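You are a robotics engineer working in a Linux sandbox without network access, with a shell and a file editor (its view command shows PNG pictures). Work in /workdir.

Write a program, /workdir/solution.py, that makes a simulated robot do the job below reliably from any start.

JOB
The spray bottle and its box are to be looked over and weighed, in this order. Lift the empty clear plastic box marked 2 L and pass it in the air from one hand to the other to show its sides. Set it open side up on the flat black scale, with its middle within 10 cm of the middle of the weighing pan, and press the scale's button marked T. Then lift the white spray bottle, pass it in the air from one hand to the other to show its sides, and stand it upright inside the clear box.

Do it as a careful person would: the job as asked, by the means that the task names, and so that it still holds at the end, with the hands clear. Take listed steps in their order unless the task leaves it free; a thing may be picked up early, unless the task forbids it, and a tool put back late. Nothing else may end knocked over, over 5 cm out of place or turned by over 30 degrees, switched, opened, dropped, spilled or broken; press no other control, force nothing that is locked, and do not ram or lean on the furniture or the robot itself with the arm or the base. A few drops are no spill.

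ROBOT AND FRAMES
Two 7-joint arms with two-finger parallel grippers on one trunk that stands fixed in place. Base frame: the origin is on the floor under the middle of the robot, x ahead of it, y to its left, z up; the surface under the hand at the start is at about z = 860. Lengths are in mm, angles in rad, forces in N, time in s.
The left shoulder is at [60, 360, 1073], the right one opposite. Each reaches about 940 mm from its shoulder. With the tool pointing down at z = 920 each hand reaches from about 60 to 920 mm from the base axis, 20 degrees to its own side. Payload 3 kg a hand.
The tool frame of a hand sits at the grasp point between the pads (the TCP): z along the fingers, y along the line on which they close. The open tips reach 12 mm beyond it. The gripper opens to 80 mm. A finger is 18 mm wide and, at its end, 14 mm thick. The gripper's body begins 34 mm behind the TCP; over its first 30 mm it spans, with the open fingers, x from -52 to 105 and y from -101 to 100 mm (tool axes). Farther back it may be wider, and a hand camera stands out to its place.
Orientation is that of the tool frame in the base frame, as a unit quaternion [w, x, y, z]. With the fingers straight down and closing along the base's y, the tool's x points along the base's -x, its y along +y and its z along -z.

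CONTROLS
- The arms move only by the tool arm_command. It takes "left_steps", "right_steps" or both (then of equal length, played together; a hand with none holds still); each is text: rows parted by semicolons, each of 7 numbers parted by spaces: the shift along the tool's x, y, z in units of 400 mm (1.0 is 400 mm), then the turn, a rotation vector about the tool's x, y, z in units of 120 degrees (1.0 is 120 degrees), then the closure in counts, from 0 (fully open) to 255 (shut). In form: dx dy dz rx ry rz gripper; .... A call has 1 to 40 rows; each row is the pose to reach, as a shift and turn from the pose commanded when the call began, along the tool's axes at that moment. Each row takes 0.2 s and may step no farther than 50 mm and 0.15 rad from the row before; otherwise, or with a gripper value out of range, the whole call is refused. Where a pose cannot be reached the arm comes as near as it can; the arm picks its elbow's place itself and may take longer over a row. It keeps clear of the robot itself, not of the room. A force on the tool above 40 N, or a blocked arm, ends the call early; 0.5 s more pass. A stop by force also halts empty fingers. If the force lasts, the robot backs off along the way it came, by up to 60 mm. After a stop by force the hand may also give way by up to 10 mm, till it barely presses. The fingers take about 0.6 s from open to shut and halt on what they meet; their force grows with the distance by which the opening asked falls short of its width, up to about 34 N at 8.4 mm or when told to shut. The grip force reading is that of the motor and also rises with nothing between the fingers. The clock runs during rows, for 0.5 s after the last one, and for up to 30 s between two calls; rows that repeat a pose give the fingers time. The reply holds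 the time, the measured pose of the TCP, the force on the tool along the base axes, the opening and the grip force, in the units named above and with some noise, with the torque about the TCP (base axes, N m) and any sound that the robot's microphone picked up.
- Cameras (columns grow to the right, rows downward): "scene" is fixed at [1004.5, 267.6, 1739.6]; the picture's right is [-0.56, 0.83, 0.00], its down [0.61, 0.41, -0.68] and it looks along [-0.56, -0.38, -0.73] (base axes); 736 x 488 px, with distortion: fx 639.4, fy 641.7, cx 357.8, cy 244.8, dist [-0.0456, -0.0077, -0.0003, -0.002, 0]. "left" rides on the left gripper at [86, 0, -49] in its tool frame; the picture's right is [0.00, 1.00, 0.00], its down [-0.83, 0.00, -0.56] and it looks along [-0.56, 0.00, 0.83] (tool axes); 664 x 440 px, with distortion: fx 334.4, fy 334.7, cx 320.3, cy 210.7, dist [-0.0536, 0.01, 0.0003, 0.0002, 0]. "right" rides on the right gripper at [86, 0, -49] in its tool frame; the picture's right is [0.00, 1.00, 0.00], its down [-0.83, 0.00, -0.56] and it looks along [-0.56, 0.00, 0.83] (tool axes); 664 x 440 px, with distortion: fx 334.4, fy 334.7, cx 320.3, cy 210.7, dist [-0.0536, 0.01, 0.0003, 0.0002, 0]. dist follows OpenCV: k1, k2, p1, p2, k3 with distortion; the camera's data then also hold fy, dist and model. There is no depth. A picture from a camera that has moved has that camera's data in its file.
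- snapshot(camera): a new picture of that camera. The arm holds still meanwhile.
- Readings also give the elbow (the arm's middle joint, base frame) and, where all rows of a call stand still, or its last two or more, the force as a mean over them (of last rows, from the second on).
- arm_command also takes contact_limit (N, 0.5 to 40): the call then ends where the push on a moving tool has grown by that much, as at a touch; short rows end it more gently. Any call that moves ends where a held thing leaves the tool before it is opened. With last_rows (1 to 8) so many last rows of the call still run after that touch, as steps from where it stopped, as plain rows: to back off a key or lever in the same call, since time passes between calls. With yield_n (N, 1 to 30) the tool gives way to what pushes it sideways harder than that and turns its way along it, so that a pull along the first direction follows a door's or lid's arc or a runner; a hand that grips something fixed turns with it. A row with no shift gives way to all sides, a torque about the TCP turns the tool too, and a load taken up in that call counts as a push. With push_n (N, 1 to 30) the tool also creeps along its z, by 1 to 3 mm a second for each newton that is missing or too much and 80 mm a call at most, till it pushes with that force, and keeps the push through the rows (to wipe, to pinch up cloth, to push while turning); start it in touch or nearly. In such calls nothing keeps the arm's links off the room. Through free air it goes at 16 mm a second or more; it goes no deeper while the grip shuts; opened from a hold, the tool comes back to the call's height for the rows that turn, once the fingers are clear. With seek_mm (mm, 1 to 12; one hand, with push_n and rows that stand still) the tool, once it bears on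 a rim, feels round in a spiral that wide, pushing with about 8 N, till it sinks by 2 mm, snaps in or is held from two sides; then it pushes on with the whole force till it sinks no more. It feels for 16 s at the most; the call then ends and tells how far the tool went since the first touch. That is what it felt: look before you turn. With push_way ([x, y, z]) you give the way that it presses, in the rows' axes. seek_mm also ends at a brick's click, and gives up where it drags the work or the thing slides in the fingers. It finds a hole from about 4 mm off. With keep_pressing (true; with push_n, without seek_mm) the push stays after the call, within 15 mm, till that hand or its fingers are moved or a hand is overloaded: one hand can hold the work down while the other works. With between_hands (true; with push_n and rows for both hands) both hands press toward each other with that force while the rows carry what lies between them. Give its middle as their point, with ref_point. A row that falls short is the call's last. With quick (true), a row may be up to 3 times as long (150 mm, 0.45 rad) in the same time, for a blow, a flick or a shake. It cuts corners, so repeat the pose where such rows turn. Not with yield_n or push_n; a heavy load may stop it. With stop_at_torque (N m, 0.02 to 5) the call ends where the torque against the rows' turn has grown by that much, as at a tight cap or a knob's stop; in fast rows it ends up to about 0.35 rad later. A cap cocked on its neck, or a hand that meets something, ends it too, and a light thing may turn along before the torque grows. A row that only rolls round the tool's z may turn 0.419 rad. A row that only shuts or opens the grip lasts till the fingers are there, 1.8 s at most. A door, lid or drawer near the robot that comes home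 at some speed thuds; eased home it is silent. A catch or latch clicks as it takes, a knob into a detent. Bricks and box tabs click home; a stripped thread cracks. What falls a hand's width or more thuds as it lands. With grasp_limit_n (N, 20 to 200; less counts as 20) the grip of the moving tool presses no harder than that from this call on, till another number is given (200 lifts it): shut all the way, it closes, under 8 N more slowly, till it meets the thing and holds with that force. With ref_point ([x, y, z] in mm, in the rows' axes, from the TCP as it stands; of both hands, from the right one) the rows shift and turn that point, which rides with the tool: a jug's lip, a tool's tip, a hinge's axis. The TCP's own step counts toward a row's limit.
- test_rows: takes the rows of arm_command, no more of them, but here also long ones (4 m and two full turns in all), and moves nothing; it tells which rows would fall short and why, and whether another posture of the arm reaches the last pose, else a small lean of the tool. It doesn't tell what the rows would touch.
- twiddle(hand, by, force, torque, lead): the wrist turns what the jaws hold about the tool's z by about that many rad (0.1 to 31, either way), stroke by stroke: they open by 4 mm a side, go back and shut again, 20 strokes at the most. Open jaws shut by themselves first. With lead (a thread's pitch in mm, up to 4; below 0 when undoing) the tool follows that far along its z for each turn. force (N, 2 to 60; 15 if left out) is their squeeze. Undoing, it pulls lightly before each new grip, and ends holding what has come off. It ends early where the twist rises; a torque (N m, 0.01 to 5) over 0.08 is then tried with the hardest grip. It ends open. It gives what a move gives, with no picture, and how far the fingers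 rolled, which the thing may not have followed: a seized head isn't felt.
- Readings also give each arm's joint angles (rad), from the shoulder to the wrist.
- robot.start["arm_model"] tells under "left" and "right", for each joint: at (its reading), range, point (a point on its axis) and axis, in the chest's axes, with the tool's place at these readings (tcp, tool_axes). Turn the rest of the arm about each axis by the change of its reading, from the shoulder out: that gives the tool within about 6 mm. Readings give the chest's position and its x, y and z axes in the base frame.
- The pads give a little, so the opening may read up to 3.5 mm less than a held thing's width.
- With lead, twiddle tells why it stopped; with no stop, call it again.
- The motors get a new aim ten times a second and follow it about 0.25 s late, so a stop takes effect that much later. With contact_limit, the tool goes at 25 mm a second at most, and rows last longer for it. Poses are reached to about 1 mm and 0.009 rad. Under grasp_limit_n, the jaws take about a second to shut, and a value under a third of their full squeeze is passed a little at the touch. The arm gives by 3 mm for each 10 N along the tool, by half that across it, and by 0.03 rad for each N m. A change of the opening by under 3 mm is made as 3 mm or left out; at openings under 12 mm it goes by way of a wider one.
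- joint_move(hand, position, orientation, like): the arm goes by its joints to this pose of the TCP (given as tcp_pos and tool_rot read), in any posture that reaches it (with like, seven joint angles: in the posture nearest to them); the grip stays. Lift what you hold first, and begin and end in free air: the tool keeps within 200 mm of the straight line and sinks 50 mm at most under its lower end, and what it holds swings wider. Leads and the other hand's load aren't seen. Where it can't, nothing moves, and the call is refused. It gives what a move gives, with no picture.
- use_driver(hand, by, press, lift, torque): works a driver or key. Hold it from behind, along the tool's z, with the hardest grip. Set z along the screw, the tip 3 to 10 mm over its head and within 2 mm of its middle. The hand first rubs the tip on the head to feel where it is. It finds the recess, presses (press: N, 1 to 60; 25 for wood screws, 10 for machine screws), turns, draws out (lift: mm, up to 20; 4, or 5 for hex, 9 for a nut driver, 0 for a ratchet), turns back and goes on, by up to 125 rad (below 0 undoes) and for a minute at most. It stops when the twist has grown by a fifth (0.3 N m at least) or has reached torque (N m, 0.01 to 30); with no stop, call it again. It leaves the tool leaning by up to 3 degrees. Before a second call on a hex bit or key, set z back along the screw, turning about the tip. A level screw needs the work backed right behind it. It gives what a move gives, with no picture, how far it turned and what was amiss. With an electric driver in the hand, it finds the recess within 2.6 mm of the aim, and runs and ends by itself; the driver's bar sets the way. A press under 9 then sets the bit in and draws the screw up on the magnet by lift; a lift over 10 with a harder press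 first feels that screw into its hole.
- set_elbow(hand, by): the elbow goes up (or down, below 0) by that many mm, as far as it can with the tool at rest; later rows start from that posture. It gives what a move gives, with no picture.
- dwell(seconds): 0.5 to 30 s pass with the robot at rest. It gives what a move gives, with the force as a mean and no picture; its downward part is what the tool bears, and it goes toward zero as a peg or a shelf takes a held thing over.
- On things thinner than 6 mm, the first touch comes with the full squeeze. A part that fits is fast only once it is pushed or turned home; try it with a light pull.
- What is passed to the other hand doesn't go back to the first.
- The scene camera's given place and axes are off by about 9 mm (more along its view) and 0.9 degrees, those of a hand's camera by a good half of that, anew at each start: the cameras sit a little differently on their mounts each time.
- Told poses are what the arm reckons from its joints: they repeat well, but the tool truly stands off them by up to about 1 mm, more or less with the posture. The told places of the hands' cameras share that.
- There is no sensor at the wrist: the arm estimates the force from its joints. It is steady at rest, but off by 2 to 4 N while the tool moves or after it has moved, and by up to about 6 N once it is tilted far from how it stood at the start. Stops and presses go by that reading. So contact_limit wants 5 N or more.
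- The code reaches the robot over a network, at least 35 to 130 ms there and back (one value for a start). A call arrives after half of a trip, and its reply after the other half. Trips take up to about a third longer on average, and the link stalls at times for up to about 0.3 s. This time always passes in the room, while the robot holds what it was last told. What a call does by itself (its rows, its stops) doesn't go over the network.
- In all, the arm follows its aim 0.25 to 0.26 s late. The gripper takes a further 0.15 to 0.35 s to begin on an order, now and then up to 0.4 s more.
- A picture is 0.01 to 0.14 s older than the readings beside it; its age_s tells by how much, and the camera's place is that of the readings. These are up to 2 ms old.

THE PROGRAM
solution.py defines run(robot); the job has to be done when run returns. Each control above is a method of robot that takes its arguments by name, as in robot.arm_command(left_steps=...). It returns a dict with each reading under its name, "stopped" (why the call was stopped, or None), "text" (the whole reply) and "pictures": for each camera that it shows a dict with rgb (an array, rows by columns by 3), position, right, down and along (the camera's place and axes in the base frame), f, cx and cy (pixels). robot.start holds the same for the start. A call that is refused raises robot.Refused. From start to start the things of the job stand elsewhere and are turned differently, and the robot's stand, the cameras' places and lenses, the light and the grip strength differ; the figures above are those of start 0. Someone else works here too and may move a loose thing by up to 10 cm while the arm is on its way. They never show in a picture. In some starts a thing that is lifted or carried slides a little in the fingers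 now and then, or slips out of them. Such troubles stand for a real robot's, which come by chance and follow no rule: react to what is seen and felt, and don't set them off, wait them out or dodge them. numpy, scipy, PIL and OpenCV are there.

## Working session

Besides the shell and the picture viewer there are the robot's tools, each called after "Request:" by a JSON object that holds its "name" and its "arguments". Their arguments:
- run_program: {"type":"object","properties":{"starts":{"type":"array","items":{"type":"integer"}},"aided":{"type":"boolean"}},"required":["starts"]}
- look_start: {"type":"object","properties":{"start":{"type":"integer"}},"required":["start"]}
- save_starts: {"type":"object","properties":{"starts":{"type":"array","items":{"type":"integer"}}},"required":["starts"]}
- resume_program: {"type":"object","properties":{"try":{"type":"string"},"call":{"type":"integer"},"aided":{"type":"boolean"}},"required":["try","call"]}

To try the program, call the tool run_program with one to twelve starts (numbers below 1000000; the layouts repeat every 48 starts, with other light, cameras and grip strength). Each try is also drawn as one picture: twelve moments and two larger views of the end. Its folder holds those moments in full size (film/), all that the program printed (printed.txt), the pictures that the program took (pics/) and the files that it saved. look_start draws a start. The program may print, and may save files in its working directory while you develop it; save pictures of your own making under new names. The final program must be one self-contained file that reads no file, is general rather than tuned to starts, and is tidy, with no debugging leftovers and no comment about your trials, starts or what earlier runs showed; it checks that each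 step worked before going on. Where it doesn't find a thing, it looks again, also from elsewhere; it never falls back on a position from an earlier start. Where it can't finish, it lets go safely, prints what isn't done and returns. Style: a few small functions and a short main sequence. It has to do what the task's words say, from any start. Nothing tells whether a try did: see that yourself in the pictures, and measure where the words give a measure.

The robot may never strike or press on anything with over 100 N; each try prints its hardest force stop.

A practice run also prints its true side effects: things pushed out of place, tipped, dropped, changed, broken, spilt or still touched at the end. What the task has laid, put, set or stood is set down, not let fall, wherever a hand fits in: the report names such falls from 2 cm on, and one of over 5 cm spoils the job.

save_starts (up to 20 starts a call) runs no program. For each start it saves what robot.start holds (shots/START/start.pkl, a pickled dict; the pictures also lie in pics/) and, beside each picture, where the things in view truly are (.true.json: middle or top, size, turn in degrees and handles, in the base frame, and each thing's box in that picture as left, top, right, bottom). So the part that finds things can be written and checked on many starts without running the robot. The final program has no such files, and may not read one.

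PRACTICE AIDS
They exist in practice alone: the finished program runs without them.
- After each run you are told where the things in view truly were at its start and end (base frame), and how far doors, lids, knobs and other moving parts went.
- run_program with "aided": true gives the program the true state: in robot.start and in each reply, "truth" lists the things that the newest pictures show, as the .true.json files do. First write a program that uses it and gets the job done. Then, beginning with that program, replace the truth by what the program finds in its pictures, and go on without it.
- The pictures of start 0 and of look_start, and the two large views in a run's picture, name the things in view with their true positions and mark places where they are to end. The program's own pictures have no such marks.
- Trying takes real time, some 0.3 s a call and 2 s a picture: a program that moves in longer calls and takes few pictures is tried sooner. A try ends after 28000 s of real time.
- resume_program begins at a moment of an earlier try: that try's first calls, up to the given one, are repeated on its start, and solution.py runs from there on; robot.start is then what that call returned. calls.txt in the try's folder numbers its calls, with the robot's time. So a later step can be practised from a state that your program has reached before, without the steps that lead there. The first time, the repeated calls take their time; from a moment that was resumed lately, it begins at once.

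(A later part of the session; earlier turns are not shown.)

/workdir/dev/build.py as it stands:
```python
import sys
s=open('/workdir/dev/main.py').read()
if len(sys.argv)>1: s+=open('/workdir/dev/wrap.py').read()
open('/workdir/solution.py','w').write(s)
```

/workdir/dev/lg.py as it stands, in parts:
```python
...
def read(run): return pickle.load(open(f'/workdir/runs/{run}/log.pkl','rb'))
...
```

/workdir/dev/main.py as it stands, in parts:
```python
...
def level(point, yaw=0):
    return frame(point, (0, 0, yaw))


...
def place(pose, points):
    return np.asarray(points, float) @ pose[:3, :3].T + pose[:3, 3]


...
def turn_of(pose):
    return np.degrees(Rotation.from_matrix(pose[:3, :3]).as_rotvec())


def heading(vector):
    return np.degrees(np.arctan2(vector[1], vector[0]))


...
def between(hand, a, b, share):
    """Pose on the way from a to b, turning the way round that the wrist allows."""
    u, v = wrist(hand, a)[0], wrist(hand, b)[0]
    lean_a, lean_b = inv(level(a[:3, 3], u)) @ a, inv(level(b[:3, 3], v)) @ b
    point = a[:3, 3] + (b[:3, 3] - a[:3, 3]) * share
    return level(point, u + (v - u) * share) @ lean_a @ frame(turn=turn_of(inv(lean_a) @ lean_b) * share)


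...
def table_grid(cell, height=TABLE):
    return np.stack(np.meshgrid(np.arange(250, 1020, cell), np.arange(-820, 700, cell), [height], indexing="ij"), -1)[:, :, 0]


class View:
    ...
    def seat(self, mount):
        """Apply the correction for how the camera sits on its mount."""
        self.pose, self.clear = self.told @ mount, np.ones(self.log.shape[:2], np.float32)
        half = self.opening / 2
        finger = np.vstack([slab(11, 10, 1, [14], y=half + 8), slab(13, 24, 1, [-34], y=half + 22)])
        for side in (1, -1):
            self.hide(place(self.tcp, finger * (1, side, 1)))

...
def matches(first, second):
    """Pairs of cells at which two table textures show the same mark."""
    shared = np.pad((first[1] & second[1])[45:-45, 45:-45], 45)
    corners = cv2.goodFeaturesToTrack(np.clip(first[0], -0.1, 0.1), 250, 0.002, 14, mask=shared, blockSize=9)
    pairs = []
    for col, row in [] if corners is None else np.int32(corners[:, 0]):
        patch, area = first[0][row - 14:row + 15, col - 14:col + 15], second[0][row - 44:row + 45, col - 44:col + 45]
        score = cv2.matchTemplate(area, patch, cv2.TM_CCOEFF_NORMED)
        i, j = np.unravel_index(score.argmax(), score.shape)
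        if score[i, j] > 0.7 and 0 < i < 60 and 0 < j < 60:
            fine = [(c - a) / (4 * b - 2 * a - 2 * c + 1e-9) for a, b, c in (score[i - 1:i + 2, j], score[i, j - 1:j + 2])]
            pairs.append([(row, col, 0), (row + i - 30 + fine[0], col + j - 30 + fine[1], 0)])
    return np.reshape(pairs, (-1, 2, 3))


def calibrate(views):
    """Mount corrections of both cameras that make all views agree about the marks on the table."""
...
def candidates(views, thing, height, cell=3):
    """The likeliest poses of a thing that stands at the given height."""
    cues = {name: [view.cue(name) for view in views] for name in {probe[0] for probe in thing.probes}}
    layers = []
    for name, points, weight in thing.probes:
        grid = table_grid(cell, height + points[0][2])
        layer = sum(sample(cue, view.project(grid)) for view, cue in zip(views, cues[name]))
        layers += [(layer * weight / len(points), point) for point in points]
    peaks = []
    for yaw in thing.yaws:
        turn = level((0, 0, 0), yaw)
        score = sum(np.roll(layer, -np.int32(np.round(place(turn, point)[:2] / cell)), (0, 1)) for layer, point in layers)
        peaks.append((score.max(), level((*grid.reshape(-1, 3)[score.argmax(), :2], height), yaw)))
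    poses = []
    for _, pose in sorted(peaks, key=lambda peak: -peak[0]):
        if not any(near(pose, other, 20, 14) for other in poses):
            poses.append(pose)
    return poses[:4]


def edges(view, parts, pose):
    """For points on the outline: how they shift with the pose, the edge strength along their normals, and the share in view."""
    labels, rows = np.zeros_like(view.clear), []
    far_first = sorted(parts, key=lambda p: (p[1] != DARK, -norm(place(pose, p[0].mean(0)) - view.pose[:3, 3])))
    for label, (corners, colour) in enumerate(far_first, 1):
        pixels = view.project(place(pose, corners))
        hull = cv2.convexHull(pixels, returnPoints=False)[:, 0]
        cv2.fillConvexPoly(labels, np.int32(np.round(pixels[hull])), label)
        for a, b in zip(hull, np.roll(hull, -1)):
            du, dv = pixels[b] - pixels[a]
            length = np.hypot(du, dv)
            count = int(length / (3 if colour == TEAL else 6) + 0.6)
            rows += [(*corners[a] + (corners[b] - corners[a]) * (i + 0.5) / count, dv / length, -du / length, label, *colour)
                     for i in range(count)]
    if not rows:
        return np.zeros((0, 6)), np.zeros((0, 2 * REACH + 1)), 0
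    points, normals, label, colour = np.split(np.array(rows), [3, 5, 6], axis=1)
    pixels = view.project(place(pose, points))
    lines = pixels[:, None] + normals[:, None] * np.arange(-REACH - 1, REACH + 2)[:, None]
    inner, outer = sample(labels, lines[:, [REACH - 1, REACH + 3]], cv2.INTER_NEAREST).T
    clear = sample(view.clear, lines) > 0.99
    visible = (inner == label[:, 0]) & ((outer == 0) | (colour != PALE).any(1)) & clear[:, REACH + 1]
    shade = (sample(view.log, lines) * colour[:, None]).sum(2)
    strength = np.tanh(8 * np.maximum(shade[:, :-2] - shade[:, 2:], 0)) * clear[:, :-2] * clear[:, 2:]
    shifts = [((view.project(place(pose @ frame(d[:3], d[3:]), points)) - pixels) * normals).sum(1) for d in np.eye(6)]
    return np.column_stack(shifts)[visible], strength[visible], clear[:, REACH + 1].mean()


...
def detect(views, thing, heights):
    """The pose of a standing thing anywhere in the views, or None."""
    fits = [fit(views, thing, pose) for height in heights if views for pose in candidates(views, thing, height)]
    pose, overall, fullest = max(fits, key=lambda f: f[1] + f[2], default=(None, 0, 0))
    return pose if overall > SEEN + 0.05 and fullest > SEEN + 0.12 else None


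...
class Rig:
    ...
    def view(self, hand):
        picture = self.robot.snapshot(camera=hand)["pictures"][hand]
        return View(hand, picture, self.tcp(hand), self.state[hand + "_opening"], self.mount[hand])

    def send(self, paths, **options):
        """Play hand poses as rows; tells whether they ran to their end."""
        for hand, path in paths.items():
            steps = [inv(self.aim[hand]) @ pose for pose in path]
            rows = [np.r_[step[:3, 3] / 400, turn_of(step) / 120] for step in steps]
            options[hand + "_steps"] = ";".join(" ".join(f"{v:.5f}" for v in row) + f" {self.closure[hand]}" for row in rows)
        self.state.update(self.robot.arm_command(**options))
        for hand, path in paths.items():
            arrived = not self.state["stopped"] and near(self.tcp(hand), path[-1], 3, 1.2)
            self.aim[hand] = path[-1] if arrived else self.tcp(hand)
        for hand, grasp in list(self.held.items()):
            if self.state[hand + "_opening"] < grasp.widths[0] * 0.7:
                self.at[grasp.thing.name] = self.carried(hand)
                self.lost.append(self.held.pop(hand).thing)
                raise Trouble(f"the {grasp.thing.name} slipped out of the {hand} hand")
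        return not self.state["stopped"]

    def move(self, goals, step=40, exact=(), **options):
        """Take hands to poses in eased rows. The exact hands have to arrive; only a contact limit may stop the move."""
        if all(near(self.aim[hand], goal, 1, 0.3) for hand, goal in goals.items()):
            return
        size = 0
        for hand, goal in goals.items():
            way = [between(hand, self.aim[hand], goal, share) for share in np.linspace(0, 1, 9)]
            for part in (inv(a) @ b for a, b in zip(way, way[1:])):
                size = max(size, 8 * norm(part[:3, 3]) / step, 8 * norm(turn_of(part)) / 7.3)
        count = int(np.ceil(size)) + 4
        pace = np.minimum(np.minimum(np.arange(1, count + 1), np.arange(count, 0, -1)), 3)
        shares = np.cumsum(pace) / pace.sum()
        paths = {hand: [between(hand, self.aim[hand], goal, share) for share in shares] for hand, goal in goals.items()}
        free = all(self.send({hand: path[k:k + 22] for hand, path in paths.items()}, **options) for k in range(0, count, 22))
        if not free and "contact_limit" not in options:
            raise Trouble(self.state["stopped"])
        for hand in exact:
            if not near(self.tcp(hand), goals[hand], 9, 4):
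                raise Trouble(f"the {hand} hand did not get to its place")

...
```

```bash
cd /workdir && python3 - <<'E'
s=open('dev/main.py').read()
def rep(a,b):
    global s
    assert s.count(a)==1,(a,s.count(a)); s=s.replace(a,b)
rep('''    return np.stack(np.meshgrid(np.arange(250, 1020, cell), np.arange(-820, 700, cell), [height], indexing="ij"), -1)[:, :, 0]
''','''    x, y = np.mgrid[250:1020:cell, -820:700:cell]
    return np.dstack([x, y, np.full(x.shape, height)])
''')
rep('''            fine = [(c - a) / (4 * b - 2 * a - 2 * c + 1e-9) for a, b, c in (score[i - 1:i + 2, j], score[i, j - 1:j + 2])]
''','''            cuts = score[i - 1:i + 2, j], score[i, j - 1:j + 2]
            fine = [(c - a) / (4 * b - 2 * a - 2 * c + 1e-9) for a, b, c in cuts]
''')
rep('''        turn = level((0, 0, 0), yaw)
        score = sum(np.roll(layer, -np.int32(np.round(place(turn, point)[:2] / cell)), (0, 1)) for layer, point in layers)
''','''        turn = level((0, 0, 0), yaw)[:2, :3] / cell
        score = sum(np.roll(layer, -np.int32(np.round(turn @ point)), (0, 1)) for layer, point in layers)
''')
rep('''"""For points on the outline: how they shift with the pose, the edge strength along their normals, and the share in view."""''',
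'''"""How outline points shift with the pose, the edge strength along their normals, and the share in view."""''')
rep('''            rows += [(*corners[a] + (corners[b] - corners[a]) * (i + 0.5) / count, dv / length, -du / length, label, *colour)
                     for i in range(count)]
''','''            spots = [corners[a] + (corners[b] - corners[a]) * (i + 0.5) / count for i in range(count)]
            rows += [(*spot, dv / length, -du / length, label, *colour) for spot in spots]
''')
rep('''            rows = [np.r_[step[:3, 3] / 400, turn_of(step) / 120] for step in steps]
            options[hand + "_steps"] = ";".join(" ".join(f"{v:.5f}" for v in row) + f" {self.closure[hand]}" for row in rows)
''','''            rows = [" ".join(f"{v:.5f}" for v in (*step[:3, 3] / 400, *turn_of(step) / 120)) for step in steps]
            options[hand + "_steps"] = ";".join(f"{row} {self.closure[hand]}" for row in rows)
''')
rep('''        paths = {hand: [between(hand, self.aim[hand], goal, share) for share in shares] for hand, goal in goals.items()}
        free = all(self.send({hand: path[k:k + 22] for hand, path in paths.items()}, **options) for k in range(0, count, 22))
        if not free and "contact_limit" not in options:
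''','''        calls = [{hand: [between(hand, self.aim[hand], goal, share) for share in shares[k:k + 22]]
                  for hand, goal in goals.items()} for k in range(0, count, 22)]
        if not all(self.send(paths, **options) for paths in calls) and "contact_limit" not in options:
''')
open('dev/main.py','w').write(s)
E
awk 'length>120{print FNR": "length}' dev/main.py; python3 - <<'E'
import sys; sys.path.insert(0,'/workdir/dev')
from lg import *
L=read('016_start70'); vs=[view(e) for e in L[:8]]
for th in (m.SCALE,m.BOX,m.BOTTLE):
    T=m.detect(vs,th,(m.TABLE,)); print(th.name,np.round(T[:3,3]),round(m.heading(T[:,0])))
for v in vs: v.seat(np.eye(4))
c=m.calibrate(vs); print([np.round(np.r_[c[h][:3,3],m.turn_of(c[h])],1) for h in m.HANDS])
E
grep -E "CAL|DETECT" runs/016_start70/printed.txt | cut -c1-90; python3 dev/build.py dev
```

```text
scale [784. -99. 860.] 0
box [506. 375. 860.] 85
bottle [ 578. -159.  860.] 133
[array([-1.8,  2.4, -2.7,  0.3, -0.3,  0.4]), array([ 2.1,  1.8, -8.9, -0.2,  0.3,  0.5])]
CAL [[-1.8, 2.4, -2.7, 0.3, -0.3, 0.4], [2.1, 1.8, -8.9, -0.2, 0.3, 0.5]]
DETECT v7 scale (784 -99 860 y0 t0.0) ['0.57/0.59', '0.54/0.53', '0.23/0.32', '0.25/0.32']
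DETECT v7 box (506 375 860 y85 t0.0) ['0.60/0.61', '0.25/0.27', '0.24/0.26', '0.25/0.28'] 
DETECT v7 bottle (578 -159 860 y133 t0.0) ['0.72/0.78', '0.72/0.78', '0.72/0.78', '0.72/0.
```

Request:
{"name": "run_program", "arguments": {"starts": [75,76,78,79,80,81,82,83,84,85,86,87]}}

```text
start 75: the program ran to its end; ended at 221 s after 107 calls; force stops 0; side effects: none; picture: runs/017_start75/film.png
truly, at the start (base frame, mm): finished parts box middle [454.0, 239.0, 901.0], turned -92.0 degrees; bench scale pan top [783.0, -200.0, 878.0], turned -90.0 degrees; bench scale tare button middle [679.0, -255.0, 879.0], slid to -0.0 (shut 0.0, open 2.0); spray bottle middle [521.0, -275.0, 995.0], turned -159.0 degrees; tray top [454.0, 239.0, 864.0], turned -92.0 degrees; spray bottle trigger middle [556.0, -262.0, 1085.0], turned to -0.0 degrees (shut 0.0, open 20.0); filament scrap middle [683.0, -328.0, 861.0], turned -60.0 degrees; index card middle [680.0, 235.0, 861.0], turned -94.0 degrees; printed peg middle [670.0, 105.0, 875.0], turned -90.0 degrees; printer file button middle [752.0, -494.0, 889.0], slid to -0.0 (shut 0.0, open 2.0); thick printed peg middle [655.0, 55.0, 875.0], turned -90.0 degrees; bench scale middle [765.0, -200.0, 869.0], turned -90.0 degrees; print head middle [891.0, -501.0, 1080.0], slid to 90.0 (shut 0.0, open 100.0); printer heat button middle [752.0, -526.0, 889.0], slid to -0.0 (shut 0.0, open 2.0); printed base plate middle [785.0, 215.0, 866.0], turned -86.0 degrees; index card middle [685.0, 385.0, 861.0], turned -87.0 degrees
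truly, at the end (base frame, mm): finished parts box middle [787.0, -166.0, 919.0], turned -54.0 degrees; bench scale pan top [783.0, -200.0, 878.0], turned -90.0 degrees; bench scale tare button middle [679.0, -255.0, 879.0], slid to -0.0 (shut 0.0, open 2.0); spray bottle middle [777.0, -153.0, 1017.0], turned 134.0 degrees; tray top [787.0, -166.0, 882.0], turned -54.0 degrees
truly, parts that move: bench scale tare button slides from 0 (shut) to 2 (open) mm: -0 at the start, -0 to 1.2 on the way, -0 at the end; spray bottle trigger turns from 0 (shut) to 20 (open) degrees: -0 at the start, -0 to -0 on the way, -0 at the end; printer file button slides from 0 (shut) to 2 (open) mm: -0 at the start, -0 to -0 on the way, -0 at the end; print head slides from 0 (shut) to 100 (open) mm: 90 at the start, 90 to 90 on the way, 90 at the end; printer heat button slides from 0 (shut) to 2 (open) mm: -0 at the start, -0 to -0 on the way, -0 at the end; printer print button slides from 0 (shut) to 2 (open) mm: -0 at the start, -0 to -0 on the way, -0 at the end; print bed slides from -32 (shut) to 32 (open) mm: 0 at the start, 0 to 0 on the way, 0 at the end; printer spool turns from 0 (shut) to 360 (open) degrees: -0 at the start, -0 to -0 on the way, -0 at the end

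start 76: the program ran to its end; ended at 232 s after 110 calls; force stops 0; side effects: none; picture: runs/017_start76/film.png
truly, at the start (base frame, mm): finished parts box middle [582.0, 277.0, 901.0], turned 85.0 degrees; bench scale pan top [833.0, -150.0, 878.0], turned -90.0 degrees; bench scale tare button middle [729.0, -205.0, 879.0], slid to -0.0 (shut 0.0, open 2.0); spray bottle middle [495.0, -245.0, 995.0], turned -109.0 degrees; tray top [582.0, 277.0, 864.0], turned 85.0 degrees; spray bottle trigger middle [507.0, -210.0, 1085.0], turned to -0.0 degrees (shut 0.0, open 20.0); thick printed peg middle [705.0, 105.0, 875.0], turned -90.0 degrees; printed peg middle [720.0, 155.0, 875.0], turned -90.0 degrees; index card middle [730.0, 285.0, 861.0], turned -94.0 degrees; filament scrap middle [733.0, -278.0, 861.0], turned -60.0 degrees; printed hook middle [731.0, 34.0, 864.0], turned -140.0 degrees; bench scale middle [815.0, -150.0, 869.0], turned -90.0 degrees; printed hook middle [801.0, 121.0, 864.0], turned -65.0 degrees; printed test cube middle [810.0, 15.0, 870.0], turned -75.0 degrees; printed base plate middle [835.0, 265.0, 866.0], turned -86.0 degrees
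truly, at the end (base frame, mm): finished parts box middle [839.0, -118.0, 919.0], turned 126.0 degrees; bench scale pan top [833.0, -150.0, 878.0], turned -90.0 degrees; bench scale tare button middle [729.0, -205.0, 879.0], slid to -0.0 (shut 0.0, open 2.0); spray bottle middle [830.0, -104.0, 1017.0], turned 134.0 degrees; tray top [839.0, -118.0, 882.0], turned 126.0 degrees
truly, parts that move: bench scale tare button slides from 0 (shut) to 2 (open) mm: -0 at the start, -0 to 1.4 on the way, -0 at the end; spray bottle trigger turns from 0 (shut) to 20 (open) degrees: -0 at the start, -0 to -0 on the way, -0 at the end; print head slides from 0 (shut) to 100 (open) mm: 90 at the start, 90 to 90 on the way, 90 at the end; print bed slides from -32 (shut) to 32 (open) mm: 0 at the start, 0 to 0 on the way, 0 at the end; printer carriage slides from -55 (shut) to 30 (open) mm: 0 at the start, 0 to 0 on the way, 0 at the end; printer spool turns from 0 (shut) to 360 (open) degrees: -0 at the start, -0 to -0 on the way, -0 at the end; printer power switch turns from -11 (shut) to 11 (open) degrees: -11 at the start, -11 to -11 on the way, -11 at the end; bent steel tab turns from -20 (shut) to 70 (open) degrees: 40 at the start, 40 to 40 on the way, 40 at the end

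start 78: the program ran to its end; ended at 257 s after 123 calls; force stops 0; side effects: none; picture: runs/017_start78/film.png
truly, at the start (base frame, mm): finished parts box middle [480.0, 172.0, 901.0], turned -170.0 degrees; bench scale pan top [783.0, -200.0, 878.0], turned -90.0 degrees; bench scale tare button middle [679.0, -255.0, 879.0], slid to -0.0 (shut 0.0, open 2.0); spray bottle middle [516.0, -271.0, 995.0], turned 141.0 degrees; spray bottle trigger middle [544.0, -294.0, 1085.0], turned to -0.0 degrees (shut 0.0, open 20.0); index card middle [680.0, 235.0, 861.0], turned -94.0 degrees; printed peg middle [670.0, 105.0, 875.0], turned -90.0 degrees; thick printed peg middle [655.0, 55.0, 875.0], turned -90.0 degrees; printed base plate middle [785.0, 215.0, 866.0], turned -86.0 degrees; index card middle [685.0, 385.0, 861.0], turned -87.0 degrees; printed hook middle [751.0, 71.0, 864.0], turned -65.0 degrees; filament scrap middle [683.0, -328.0, 861.0], turned -60.0 degrees; index card middle [790.0, 380.0, 861.0], turned -97.0 degrees; printed hook middle [681.0, -16.0, 864.0], turned -140.0 degrees; bench scale middle [765.0, -200.0, 869.0], turned -90.0 degrees; filament scrap middle [878.0, 299.0, 861.0], turned -110.0 degrees
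truly, at the end (base frame, mm): finished parts box middle [786.0, -169.0, 919.0], turned -54.0 degrees; bench scale pan top [783.0, -200.0, 878.0], turned -90.0 degrees; bench scale tare button middle [679.0, -255.0, 879.0], slid to -0.0 (shut 0.0, open 2.0); spray bottle middle [775.0, -153.0, 1017.0], turned 134.0 degrees; tray top [786.0, -169.0, 882.0], turned -54.0 degrees
truly, parts that move: bench scale tare button slides from 0 (shut) to 2 (open) mm: -0 at the start, -0 to 1.5 on the way, -0 at the end; spray bottle trigger turns from 0 (shut) to 20 (open) degrees: -0 at the start, -0 to -0 on the way, -0 at the end; printer file button slides from 0 (shut) to 2 (open) mm: -0 at the start, -0 to -0 on the way, -0 at the end; print head slides from 0 (shut) to 100 (open) mm: 90 at the start, 90 to 90 on the way, 90 at the end; printer heat button slides from 0 (shut) to 2 (open) mm: -0 at the start, -0 to -0 on the way, -0 at the end; printer spool turns from 0 (shut) to 360 (open) degrees: -0 at the start, -0 to -0 on the way, -0 at the end; print bed slides from -32 (shut) to 32 (open) mm: 0 at the start, 0 to 0 on the way, 0 at the end; printer power switch turns from -11 (shut) to 11 (open) degrees: -11 at the start, -11 to -11 on the way, -11 at the end

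start 79: the program ran to its end; ended at 221 s after 102 calls; force stops 0; side effects: none; picture: runs/017_start79/film.png
truly, at the start (base frame, mm): finished parts box middle [451.0, 137.0, 901.0], turned 85.0 degrees; bench scale pan top [783.0, -100.0, 878.0], turned -90.0 degrees; bench scale tare button middle [679.0, -155.0, 879.0], slid to -0.0 (shut 0.0, open 2.0); spray bottle middle [455.0, -130.0, 995.0], turned 16.0 degrees; tray top [451.0, 137.0, 864.0], turned 85.0 degrees; thick printed peg middle [655.0, 155.0, 875.0], turned -90.0 degrees; spray bottle trigger middle [419.0, -140.0, 1085.0], turned to -0.0 degrees (shut 0.0, open 20.0); printed peg middle [670.0, 205.0, 875.0], turned -90.0 degrees; printed hook middle [681.0, 84.0, 864.0], turned -140.0 degrees; print head middle [891.0, -402.0, 1080.0], slid to 90.0 (shut 0.0, open 100.0); printed hook middle [751.0, 171.0, 864.0], turned -65.0 degrees; filament scrap middle [683.0, -228.0, 861.0], turned -60.0 degrees; printed test cube middle [760.0, 65.0, 870.0], turned -75.0 degrees; printer file button middle [752.0, -394.0, 889.0], slid to -0.0 (shut 0.0, open 2.0); index card middle [680.0, 335.0, 861.0], turned -94.0 degrees; printer heat button middle [752.0, -426.0, 889.0], slid to -0.0 (shut 0.0, open 2.0)
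truly, at the end (base frame, mm): finished parts box middle [789.0, -68.0, 919.0], turned 125.0 degrees; bench scale tare button middle [679.0, -155.0, 879.0], slid to -0.0 (shut 0.0, open 2.0); spray bottle middle [777.0, -53.0, 1017.0], turned 134.0 degrees; tray top [789.0, -68.0, 882.0], turned 125.0 degrees
truly, parts that move: bench scale tare button slides from 0 (shut) to 2 (open) mm: -0 at the start, -0 to 2 on the way, -0 at the end; spray bottle trigger turns from 0 (shut) to 20 (open) degrees: -0 at the start, -0 to -0 on the way, -0 at the end; print head slides from 0 (shut) to 100 (open) mm: 90 at the start, 90 to 90 on the way, 90 at the end; printer file button slides from 0 (shut) to 2 (open) mm: -0 at the start, -0 to -0 on the way, -0 at the end; printer heat button slides from 0 (shut) to 2 (open) mm: -0 at the start, -0 to -0 on the way, -0 at the end; printer print button slides from 0 (shut) to 2 (open) mm: -0 at the start, -0 to -0 on the way, -0 at the end; print bed slides from -32 (shut) to 32 (open) mm: 0 at the start, 0 to 0 on the way, 0 at the end; printer carriage slides from -55 (shut) to 30 (open) mm: 0 at the start, 0 to 0 on the way, 0 at the end

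start 80: the program ran to its end; ended at 210 s after 103 calls; force stops 0; side effects: none; picture: runs/017_start80/film.png
truly, at the start (base frame, mm): finished parts box middle [498.0, 348.0, 901.0], turned 114.0 degrees; bench scale pan top [783.0, -150.0, 878.0], turned -90.0 degrees; bench scale tare button middle [679.0, -205.0, 879.0], slid to -0.0 (shut 0.0, open 2.0); spray bottle middle [445.0, -266.0, 995.0], turned -17.0 degrees; tray top [498.0, 348.0, 864.0], turned 114.0 degrees; index card middle [680.0, 285.0, 861.0], turned -94.0 degrees; printed peg middle [670.0, 155.0, 875.0], turned -90.0 degrees; printed base plate middle [785.0, 265.0, 866.0], turned -86.0 degrees; thick printed peg middle [655.0, 105.0, 875.0], turned -90.0 degrees; index card middle [685.0, 435.0, 861.0], turned -87.0 degrees; printed hook middle [751.0, 121.0, 864.0], turned -65.0 degrees; index card middle [790.0, 430.0, 861.0], turned -97.0 degrees; filament scrap middle [683.0, -278.0, 861.0], turned -60.0 degrees; bench scale middle [765.0, -150.0, 869.0], turned -90.0 degrees; print head middle [891.0, -452.0, 1080.0], slid to 90.0 (shut 0.0, open 100.0); printed hook middle [681.0, 34.0, 864.0], turned -140.0 degrees
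truly, at the end (base frame, mm): finished parts box middle [790.0, -117.0, 919.0], turned 126.0 degrees; bench scale pan top [783.0, -150.0, 878.0], turned -90.0 degrees; bench scale tare button middle [679.0, -205.0, 879.0], slid to -0.0 (shut 0.0, open 2.0); spray bottle middle [778.0, -102.0, 1017.0], turned 134.0 degrees; tray top [790.0, -117.0, 882.0], turned 126.0 degrees
truly, parts that move: bench scale tare button slides from 0 (shut) to 2 (open) mm: -0 at the start, -0 to 1.3 on the way, -0 at the end; print head slides from 0 (shut) to 100 (open) mm: 90 at the start, 90 to 90 on the way, 90 at the end; printer spool turns from 0 (shut) to 360 (open) degrees: -0 at the start, -0 to -0 on the way, -0 at the end; spray bottle trigger turns from 0 (shut) to 20 (open) degrees: -0 at the start, -0 to -0 on the way, -0 at the end; printer file button slides from 0 (shut) to 2 (open) mm: -0 at the start, -0 to -0 on the way, -0 at the end; printer heat button slides from 0 (shut) to 2 (open) mm: -0 at the start, -0 to -0 on the way, -0 at the end; printer print button slides from 0 (shut) to 2 (open) mm: -0 at the start, -0 to -0 on the way, -0 at the end; printer power switch turns from -11 (shut) to 11 (open) degrees: -11 at the start, -11 to -11 on the way, -11 at the end

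start 81: the program ran to its end; ended at 214 s after 101 calls; force stops 0; side effects: none; picture: runs/017_start81/film.png
truly, at the start (base frame, mm): finished parts box middle [399.0, 329.0, 901.0], turned 102.0 degrees; bench scale pan top [733.0, -150.0, 878.0], turned -90.0 degrees; bench scale tare button middle [629.0, -205.0, 879.0], slid to -0.0 (shut 0.0, open 2.0); spray bottle middle [517.0, -198.0, 995.0], turned 171.0 degrees; tray top [399.0, 329.0, 864.0], turned 102.0 degrees; spray bottle trigger middle [554.0, -204.0, 1085.0], turned to -0.0 degrees (shut 0.0, open 20.0); printed peg middle [620.0, 155.0, 875.0], turned -90.0 degrees; thick printed peg middle [605.0, 105.0, 875.0], turned -90.0 degrees; index card middle [630.0, 285.0, 861.0], turned -94.0 degrees; printed hook middle [701.0, 121.0, 864.0], turned -65.0 degrees; printed base plate middle [735.0, 265.0, 866.0], turned -86.0 degrees; printed hook middle [631.0, 34.0, 864.0], turned -140.0 degrees; printed test cube middle [710.0, 15.0, 870.0], turned -75.0 degrees; index card middle [635.0, 435.0, 861.0], turned -87.0 degrees; filament scrap middle [633.0, -278.0, 861.0], turned -60.0 degrees; bench scale middle [715.0, -150.0, 869.0], turned -90.0 degrees
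truly, at the end (base frame, mm): finished parts box middle [737.0, -117.0, 919.0], turned 126.0 degrees; bench scale pan top [733.0, -150.0, 878.0], turned -90.0 degrees; bench scale tare button middle [629.0, -205.0, 879.0], slid to -0.0 (shut 0.0, open 2.0); spray bottle middle [724.0, -102.0, 1017.0], turned 135.0 degrees; tray top [737.0, -117.0, 882.0], turned 126.0 degrees; spray bottle trigger middle [750.0, -128.0, 1107.0], turned to -0.0 degrees (shut 0.0, open 20.0)
truly, parts that move: bench scale tare button slides from 0 (shut) to 2 (open) mm: -0 at the start, -0 to 2 on the way, -0 at the end; spray bottle trigger turns from 0 (shut) to 20 (open) degrees: -0 at the start, -0 to -0 on the way, -0 at the end; print head slides from 0 (shut) to 100 (open) mm: 90 at the start, 90 to 90 on the way, 90 at the end; printer file button slides from 0 (shut) to 2 (open) mm: -0 at the start, -0 to -0 on the way, -0 at the end; printer spool turns from 0 (shut) to 360 (open) degrees: -0 at the start, -0 to -0 on the way, -0 at the end; printer heat button slides from 0 (shut) to 2 (open) mm: -0 at the start, -0 to -0 on the way, -0 at the end; printer print button slides from 0 (shut) to 2 (open) mm: -0 at the start, -0 to -0 on the way, -0 at the end; printer power switch turns from -11 (shut) to 11 (open) degrees: -11 at the start, -11 to -11 on the way, -11 at the end

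start 82: the program ran to its end; ended at 217 s after 101 calls; force stops 0; side effects: none; picture: runs/017_start82/film.png
truly, at the start (base frame, mm): finished parts box middle [472.0, 138.0, 901.0], turned -63.0 degrees; bench scale pan top [783.0, -150.0, 878.0], turned -90.0 degrees; bench scale tare button middle [679.0, -205.0, 879.0], slid to -0.0 (shut 0.0, open 2.0); spray bottle middle [425.0, -212.0, 995.0], turned -82.0 degrees; tray top [472.0, 138.0, 864.0], turned -63.0 degrees; spray bottle trigger middle [420.0, -175.0, 1085.0], turned to -0.0 degrees (shut 0.0, open 20.0); printed peg middle [670.0, 155.0, 875.0], turned -90.0 degrees; thick printed peg middle [655.0, 105.0, 875.0], turned -90.0 degrees; index card middle [680.0, 285.0, 861.0], turned -94.0 degrees; printed base plate middle [785.0, 265.0, 866.0], turned -86.0 degrees; printed hook middle [751.0, 121.0, 864.0], turned -65.0 degrees; print head middle [891.0, -451.0, 1080.0], slid to 90.0 (shut 0.0, open 100.0); printed hook middle [681.0, 34.0, 864.0], turned -140.0 degrees; index card middle [685.0, 435.0, 861.0], turned -87.0 degrees; printed test cube middle [760.0, 15.0, 870.0], turned -75.0 degrees; printer file button middle [752.0, -444.0, 889.0], slid to -0.0 (shut 0.0, open 2.0)
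truly, at the end (base frame, mm): finished parts box middle [789.0, -116.0, 919.0], turned -54.0 degrees; bench scale pan top [783.0, -150.0, 878.0], turned -90.0 degrees; bench scale tare button middle [679.0, -205.0, 879.0], slid to -0.0 (shut 0.0, open 2.0); spray bottle middle [780.0, -100.0, 1017.0], turned 134.0 degrees; tray top [789.0, -116.0, 882.0], turned -54.0 degrees
truly, parts that move: bench scale tare button slides from 0 (shut) to 2 (open) mm: -0 at the start, -0 to 1.2 on the way, -0 at the end; spray bottle trigger turns from 0 (shut) to 20 (open) degrees: -0 at the start, -0 to -0 on the way, -0 at the end; print head slides from 0 (shut) to 100 (open) mm: 90 at the start, 90 to 90 on the way, 90 at the end; printer file button slides from 0 (shut) to 2 (open) mm: -0 at the start, -0 to -0 on the way, -0 at the end; printer spool turns from 0 (shut) to 360 (open) degrees: -0 at the start, -0 to -0 on the way, -0 at the end; printer heat button slides from 0 (shut) to 2 (open) mm: -0 at the start, -0 to -0 on the way, -0 at the end; printer print button slides from 0 (shut) to 2 (open) mm: -0 at the start, -0 to -0 on the way, -0 at the end; print bed slides from -32 (shut) to 32 (open) mm: 0 at the start, 0 to 0 on the way, 0 at the end

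start 83: the program ran to its end; ended at 226 s after 103 calls; force stops 0; side effects: none; picture: runs/017_start83/film.png
truly, at the start (base frame, mm): finished parts box middle [569.0, 344.0, 901.0], turned 88.0 degrees; bench scale pan top [833.0, -100.0, 878.0], turned -90.0 degrees; bench scale tare button middle [729.0, -155.0, 879.0], slid to -0.0 (shut 0.0, open 2.0); spray bottle middle [603.0, -73.0, 995.0], turned 160.0 degrees; tray top [569.0, 344.0, 864.0], turned 88.0 degrees; spray bottle trigger middle [638.0, -86.0, 1085.0], turned to -0.0 degrees (shut 0.0, open 20.0); filament scrap middle [733.0, -228.0, 861.0], turned -60.0 degrees; bench scale middle [815.0, -100.0, 869.0], turned -90.0 degrees; index card middle [730.0, 335.0, 861.0], turned -94.0 degrees; printed peg middle [720.0, 205.0, 875.0], turned -90.0 degrees; thick printed peg middle [705.0, 155.0, 875.0], turned -90.0 degrees; printed hook middle [731.0, 84.0, 864.0], turned -140.0 degrees; index card middle [735.0, 485.0, 861.0], turned -87.0 degrees; printer file button middle [802.0, -394.0, 889.0], slid to -0.0 (shut 0.0, open 2.0); printer heat button middle [802.0, -426.0, 889.0], slid to -0.0 (shut 0.0, open 2.0); printed test cube middle [810.0, 65.0, 870.0], turned -75.0 degrees
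truly, at the end (base frame, mm): finished parts box middle [837.0, -66.0, 919.0], turned 125.0 degrees; bench scale tare button middle [729.0, -155.0, 879.0], slid to -0.0 (shut 0.0, open 2.0); spray bottle middle [826.0, -50.0, 1017.0], turned 134.0 degrees; tray top [837.0, -66.0, 882.0], turned 125.0 degrees
truly, parts that move: bench scale tare button slides from 0 (shut) to 2 (open) mm: -0 at the start, -0 to 0.9 on the way, -0 at the end; spray bottle trigger turns from 0 (shut) to 20 (open) degrees: -0 at the start, -0 to -0 on the way, -0 at the end; printer file button slides from 0 (shut) to 2 (open) mm: -0 at the start, -0 to -0 on the way, -0 at the end; printer heat button slides from 0 (shut) to 2 (open) mm: -0 at the start, -0 to -0 on the way, -0 at the end; print head slides from 0 (shut) to 100 (open) mm: 90 at the start, 90 to 90 on the way, 90 at the end; printer print button slides from 0 (shut) to 2 (open) mm: -0 at the start, -0 to -0 on the way, -0 at the end; printer power switch turns from -11 (shut) to 11 (open) degrees: -11 at the start, -11 to -11 on the way, -11 at the end; print bed slides from -32 (shut) to 32 (open) mm: 0 at the start, 0 to 0 on the way, 0 at the end

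start 84: the program ran to its end; ended at 216 s after 104 calls; force stops 0; side effects: none; picture: runs/017_start84/film.png
truly, at the start (base frame, mm): finished parts box middle [500.0, 170.0, 901.0], turned -98.0 degrees; bench scale pan top [833.0, -200.0, 878.0], turned -90.0 degrees; bench scale tare button middle [729.0, -255.0, 879.0], slid to -0.0 (shut 0.0, open 2.0); spray bottle middle [464.0, -159.0, 995.0], turned -112.0 degrees; tray top [500.0, 170.0, 864.0], turned -98.0 degrees; spray bottle trigger middle [477.0, -125.0, 1085.0], turned to -0.0 degrees (shut 0.0, open 20.0); index card middle [730.0, 235.0, 861.0], turned -94.0 degrees; printed peg middle [720.0, 105.0, 875.0], turned -90.0 degrees; thick printed peg middle [705.0, 55.0, 875.0], turned -90.0 degrees; printed base plate middle [835.0, 215.0, 866.0], turned -86.0 degrees; printed hook middle [801.0, 71.0, 864.0], turned -65.0 degrees; index card middle [735.0, 385.0, 861.0], turned -87.0 degrees; printed hook middle [731.0, -16.0, 864.0], turned -140.0 degrees; filament scrap middle [733.0, -328.0, 861.0], turned -60.0 degrees; index card middle [840.0, 380.0, 861.0], turned -97.0 degrees; printed test cube middle [810.0, -35.0, 870.0], turned -75.0 degrees
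truly, at the end (base frame, mm): finished parts box middle [839.0, -167.0, 919.0], turned -54.0 degrees; bench scale pan top [833.0, -200.0, 878.0], turned -90.0 degrees; bench scale tare button middle [729.0, -255.0, 879.0], slid to -0.0 (shut 0.0, open 2.0); spray bottle middle [828.0, -153.0, 1017.0], turned 134.0 degrees; tray top [839.0, -167.0, 882.0], turned -54.0 degrees
truly, parts that move: bench scale tare button slides from 0 (shut) to 2 (open) mm: -0 at the start, -0 to 0.9 on the way, -0 at the end; spray bottle trigger turns from 0 (shut) to 20 (open) degrees: -0 at the start, -0 to -0 on the way, -0 at the end; print head slides from 0 (shut) to 100 (open) mm: 90 at the start, 90 to 90 on the way, 90 at the end; printer spool turns from 0 (shut) to 360 (open) degrees: -0 at the start, -0 to -0 on the way, -0 at the end; printer power switch turns from -11 (shut) to 11 (open) degrees: -11 at the start, -11 to -11 on the way, -11 at the end; printer file button slides from 0 (shut) to 2 (open) mm: -0 at the start, -0 to -0 on the way, -0 at the end; print bed slides from -32 (shut) to 32 (open) mm: 0 at the start, 0 to 0 on the way, 0 at the end; printer heat button slides from 0 (shut) to 2 (open) mm: -0 at the start, -0 to -0 on the way, -0 at the end

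start 85: the program ran to its end; ended at 220 s after 103 calls; force stops 0; side effects: none; picture: runs/017_start85/film.png
truly, at the start (base frame, mm): finished parts box middle [494.0, 48.0, 901.0], turned 99.0 degrees; bench scale pan top [783.0, -200.0, 878.0], turned -90.0 degrees; bench scale tare button middle [679.0, -255.0, 879.0], slid to -0.0 (shut 0.0, open 2.0); spray bottle middle [433.0, -239.0, 995.0], turned -71.0 degrees; tray top [494.0, 48.0, 864.0], turned 99.0 degrees; spray bottle trigger middle [421.0, -204.0, 1085.0], turned to -0.0 degrees (shut 0.0, open 20.0); thick printed peg middle [655.0, 55.0, 875.0], turned -90.0 degrees; printed peg middle [670.0, 105.0, 875.0], turned -90.0 degrees; filament scrap middle [683.0, -328.0, 861.0], turned -60.0 degrees; index card middle [680.0, 235.0, 861.0], turned -94.0 degrees; printer file button middle [752.0, -494.0, 889.0], slid to -0.0 (shut 0.0, open 2.0); printed hook middle [681.0, -16.0, 864.0], turned -140.0 degrees; printer heat button middle [752.0, -526.0, 889.0], slid to -0.0 (shut 0.0, open 2.0); printed hook middle [751.0, 71.0, 864.0], turned -65.0 degrees; printer print button middle [752.0, -558.0, 889.0], slid to -0.0 (shut 0.0, open 2.0); print head middle [891.0, -501.0, 1080.0], slid to 90.0 (shut 0.0, open 100.0)
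truly, at the end (base frame, mm): finished parts box middle [787.0, -170.0, 919.0], turned 125.0 degrees; bench scale pan top [783.0, -200.0, 878.0], turned -90.0 degrees; bench scale tare button middle [679.0, -255.0, 879.0], slid to -0.0 (shut 0.0, open 2.0); spray bottle middle [778.0, -155.0, 1017.0], turned 133.0 degrees; tray top [787.0, -170.0, 882.0], turned 125.0 degrees
truly, parts that move: bench scale tare button slides from 0 (shut) to 2 (open) mm: -0 at the start, -0 to 2 on the way, -0 at the end; spray bottle trigger turns from 0 (shut) to 20 (open) degrees: -0 at the start, -0 to -0 on the way, -0 at the end; printer file button slides from 0 (shut) to 2 (open) mm: -0 at the start, -0 to -0 on the way, -0 at the end; printer heat button slides from 0 (shut) to 2 (open) mm: -0 at the start, -0 to -0 on the way, -0 at the end; printer print button slides from 0 (shut) to 2 (open) mm: -0 at the start, -0 to -0 on the way, -0 at the end; print head slides from 0 (shut) to 100 (open) mm: 90 at the start, 90 to 90 on the way, 90 at the end; printer power switch turns from -11 (shut) to 11 (open) degrees: -11 at the start, -11 to -11 on the way, -11 at the end; print bed slides from -32 (shut) to 32 (open) mm: 0 at the start, 0 to 0 on the way, 0 at the end

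start 86: the program ran to its end; ended at 225 s after 109 calls; force stops 0; side effects: none; picture: runs/017_start86/film.png
truly, at the start (base frame, mm): finished parts box middle [533.0, 133.0, 901.0], turned 92.0 degrees; bench scale pan top [783.0, -150.0, 878.0], turned -90.0 degrees; bench scale tare button middle [679.0, -205.0, 879.0], slid to -0.0 (shut 0.0, open 2.0); spray bottle middle [438.0, -109.0, 995.0], turned -61.0 degrees; tray top [533.0, 133.0, 864.0], turned 92.0 degrees; spray bottle trigger middle [420.0, -77.0, 1085.0], turned to -0.0 degrees (shut 0.0, open 20.0); thick printed peg middle [655.0, 105.0, 875.0], turned -90.0 degrees; printed peg middle [670.0, 155.0, 875.0], turned -90.0 degrees; filament scrap middle [683.0, -278.0, 861.0], turned -60.0 degrees; index card middle [680.0, 285.0, 861.0], turned -94.0 degrees; printed hook middle [681.0, 34.0, 864.0], turned -140.0 degrees; bench scale middle [765.0, -150.0, 869.0], turned -90.0 degrees; printer file button middle [752.0, -444.0, 889.0], slid to -0.0 (shut 0.0, open 2.0); printed hook middle [751.0, 121.0, 864.0], turned -65.0 degrees; print head middle [891.0, -452.0, 1080.0], slid to 90.0 (shut 0.0, open 100.0); printer heat button middle [752.0, -476.0, 889.0], slid to -0.0 (shut 0.0, open 2.0)
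truly, at the end (base frame, mm): finished parts box middle [788.0, -118.0, 919.0], turned 126.0 degrees; bench scale pan top [783.0, -150.0, 878.0], turned -90.0 degrees; bench scale tare button middle [679.0, -205.0, 879.0], slid to -0.0 (shut 0.0, open 2.0); spray bottle middle [773.0, -100.0, 1017.0], turned 134.0 degrees; tray top [788.0, -118.0, 882.0], turned 126.0 degrees
truly, parts that move: bench scale tare button slides from 0 (shut) to 2 (open) mm: -0 at the start, -0 to 1.1 on the way, -0 at the end; spray bottle trigger turns from 0 (shut) to 20 (open) degrees: -0 at the start, -0 to -0 on the way, -0 at the end; printer file button slides from 0 (shut) to 2 (open) mm: -0 at the start, -0 to -0 on the way, -0 at the end; print head slides from 0 (shut) to 100 (open) mm: 90 at the start, 90 to 90 on the way, 90 at the end; printer heat button slides from 0 (shut) to 2 (open) mm: -0 at the start, -0 to -0 on the way, -0 at the end; printer print button slides from 0 (shut) to 2 (open) mm: -0 at the start, -0 to -0 on the way, -0 at the end; print bed slides from -32 (shut) to 32 (open) mm: 0 at the start, 0 to 0 on the way, 0 at the end; printer spool turns from 0 (shut) to 360 (open) degrees: -0 at the start, -0 to -0 on the way, -0 at the end

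start 87: the program ran to its end; ended at 216 s after 100 calls; force stops 0; side effects: none; picture: runs/017_start87/film.png
truly, at the start (base frame, mm): finished parts box middle [538.0, 108.0, 901.0], turned 6.0 degrees; bench scale pan top [833.0, -150.0, 878.0], turned -90.0 degrees; bench scale tare button middle [729.0, -205.0, 879.0], slid to -0.0 (shut 0.0, open 2.0); spray bottle middle [595.0, -170.0, 995.0], turned 144.0 degrees; tray top [538.0, 108.0, 864.0], turned 6.0 degrees; spray bottle trigger middle [625.0, -191.0, 1085.0], turned to -0.0 degrees (shut 0.0, open 20.0); printed peg middle [720.0, 155.0, 875.0], turned -90.0 degrees; thick printed peg middle [705.0, 105.0, 875.0], turned -90.0 degrees; index card middle [730.0, 285.0, 861.0], turned -94.0 degrees; filament scrap middle [733.0, -278.0, 861.0], turned -60.0 degrees; printed hook middle [731.0, 34.0, 864.0], turned -140.0 degrees; printed hook middle [801.0, 121.0, 864.0], turned -65.0 degrees; printed base plate middle [835.0, 265.0, 866.0], turned -86.0 degrees; printed test cube middle [810.0, 15.0, 870.0], turned -75.0 degrees; bench scale middle [815.0, -150.0, 869.0], turned -90.0 degrees; index card middle [735.0, 435.0, 861.0], turned -87.0 degrees
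truly, at the end (base frame, mm): finished parts box middle [839.0, -116.0, 919.0], turned 126.0 degrees; bench scale pan top [833.0, -150.0, 878.0], turned -90.0 degrees; bench scale tare button middle [729.0, -205.0, 879.0], slid to -0.0 (shut 0.0, open 2.0); spray bottle middle [830.0, -102.0, 1017.0], turned 134.0 degrees; tray top [839.0, -116.0, 882.0], turned 126.0 degrees
truly, parts that move: bench scale tare button slides from 0 (shut) to 2 (open) mm: -0 at the start, -0 to 1.5 on the way, -0 at the end; spray bottle trigger turns from 0 (shut) to 20 (open) degrees: -0 at the start, -0 to -0 on the way, -0 at the end; print bed slides from -32 (shut) to 32 (open) mm: 0 at the start, 0 to 0 on the way, 0 at the end; printer power switch turns from -11 (shut) to 11 (open) degrees: -11 at the start, -11 to -11 on the way, -11 at the end; print head slides from 0 (shut) to 100 (open) mm: 90 at the start, 90 to 90 on the way, 90 at the end; printer print button slides from 0 (shut) to 2 (open) mm: -0 at the start, -0 to -0 on the way, -0 at the end; printer heat button slides from 0 (shut) to 2 (open) mm: -0 at the start, -0 to -0 on the way, -0 at the end; printer file button slides from 0 (shut) to 2 (open) mm: -0 at the start, -0 to -0 on the way, -0 at the end
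```

```bash
cd /workdir; cp dev/main.py dev/main_v3.py; python3 dev/stat.py 017 | cut -c1-150 | sed 's/emax.*//' | grep -v -E "#[5-9]"; grep -c "^Done" runs/017*/printed.txt | tr '\n' ' ' | sed 's#runs/017_##g; s#/printed.txt##g'; echo; grep -c "HEARD : click" runs/017*/printed.txt | cut -d: -f2 | tr '\n' ' '; grep -h HEARD runs/017*/printed.txt | sort | uniq -c
```

```text
017_start76 pass_box DETECT v14 box (569 368 860 y86 t0.0) ['0.20/0.20', '0.52/0.52', '0.20/0.20', '0.43/0.43', '0.24/0.24', '0.23/0.23', '0.34/0.34',
017_start78 pass_box   l 84.1 [ 494  148 1020] e1/0.2 Fz -0.5 op 0.0 q 0.2 -0.2 0.2 2.4 0.3 0.8 0.2  stopped in row 16 (left hand): the held thing lef
017_start78 pass_box Trouble while trying to pass the box from the left hand to the right: the box slipped out of the left hand
017_start78 pass_box DETECT v15 box (490 48 860 y94 t0.0) ['0.72/0.72', '0.29/0.29', '0.26/0.26', '0.72/0.72', '0.39/0.39', '0.32/0.30', '0.30/0.30', 
017_start86 pass_box DETECT v14 box (518 187 860 y93 t0.0) ['0.55/0.55', '0.57/0.57', '0.20/0.20', '0.28/0.28', '0.21/0.21', '0.31/0.31', '0.17/0.17',
clear_way    bottle #1 n12 qmed 0.80 qmin 0.74(86) 
clear_way    bottle #2 n12 qmed 0.80 qmin 0.76(86) 
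clear_way    bottle #3 n12 qmed 0.76 qmin 0.63(75) 
clear_way    bottle #4 n12 qmed 0.81 qmin 0.78(79) 
pass_box     box    #1 n13 qmed 0.61 qmin 0.51(76) 
pass_box     box    #2 n13 qmed 0.60 qmin 0.53(76) 
pass_box     box    #3 n13 qmed 0.59 qmin 0.20(76) 
pass_box     box    #4 n12 qmed 0.63 qmin 0.57(86) 
set_box      scale  #1 n12 qmed 0.77 qmin 0.75(76) 
set_box      box    #1 n12 qmed 0.56 qmin 0.53(81) 
set_box      box    #2 n12 qmed 0.66 qmin 0.60(85) 
press_tare   scale  #1 n12 qmed 0.70 qmin 0.68(75) 
press_tare   scale  #2 n12 qmed 0.74 qmin 0.70(83) 
pass_bottle  bottle #1 n12 qmed 0.71 qmin 0.68(79) 
pass_bottle  bottle #2 n12 qmed 0.73 qmin 0.71(78) 
pass_bottle  bottle #3 n12 qmed 0.67 qmin 0.63(79) 
pass_bottle  bottle #4 n13 qmed 0.53 qmin 0.39(79) 
stand_bottle box    #1 n12 qmed 0.69 qmin 0.66(80) 
stand_bottle bottle #1 n12 qmed 0.69 qmin 0.67(76) 
stand_bottle box    #2 n12 qmed 0.60 qmin 0.56(78) 
stand_bottle bottle #2 n12 qmed 0.69 qmin 0.68(82) 
check_end    bottle #1 n12 qmed 0.65 qmin 0.59(84) 
start75:1 start76:1 start78:1 start79:1 start80:1 start81:1 start82:1 start83:1 start84:1 start85:1 start86:1 start87:1 
1 1 1 1 1 1 1 1 1 1 1 1      12   HEARD : click
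      1   HEARD : thud
```

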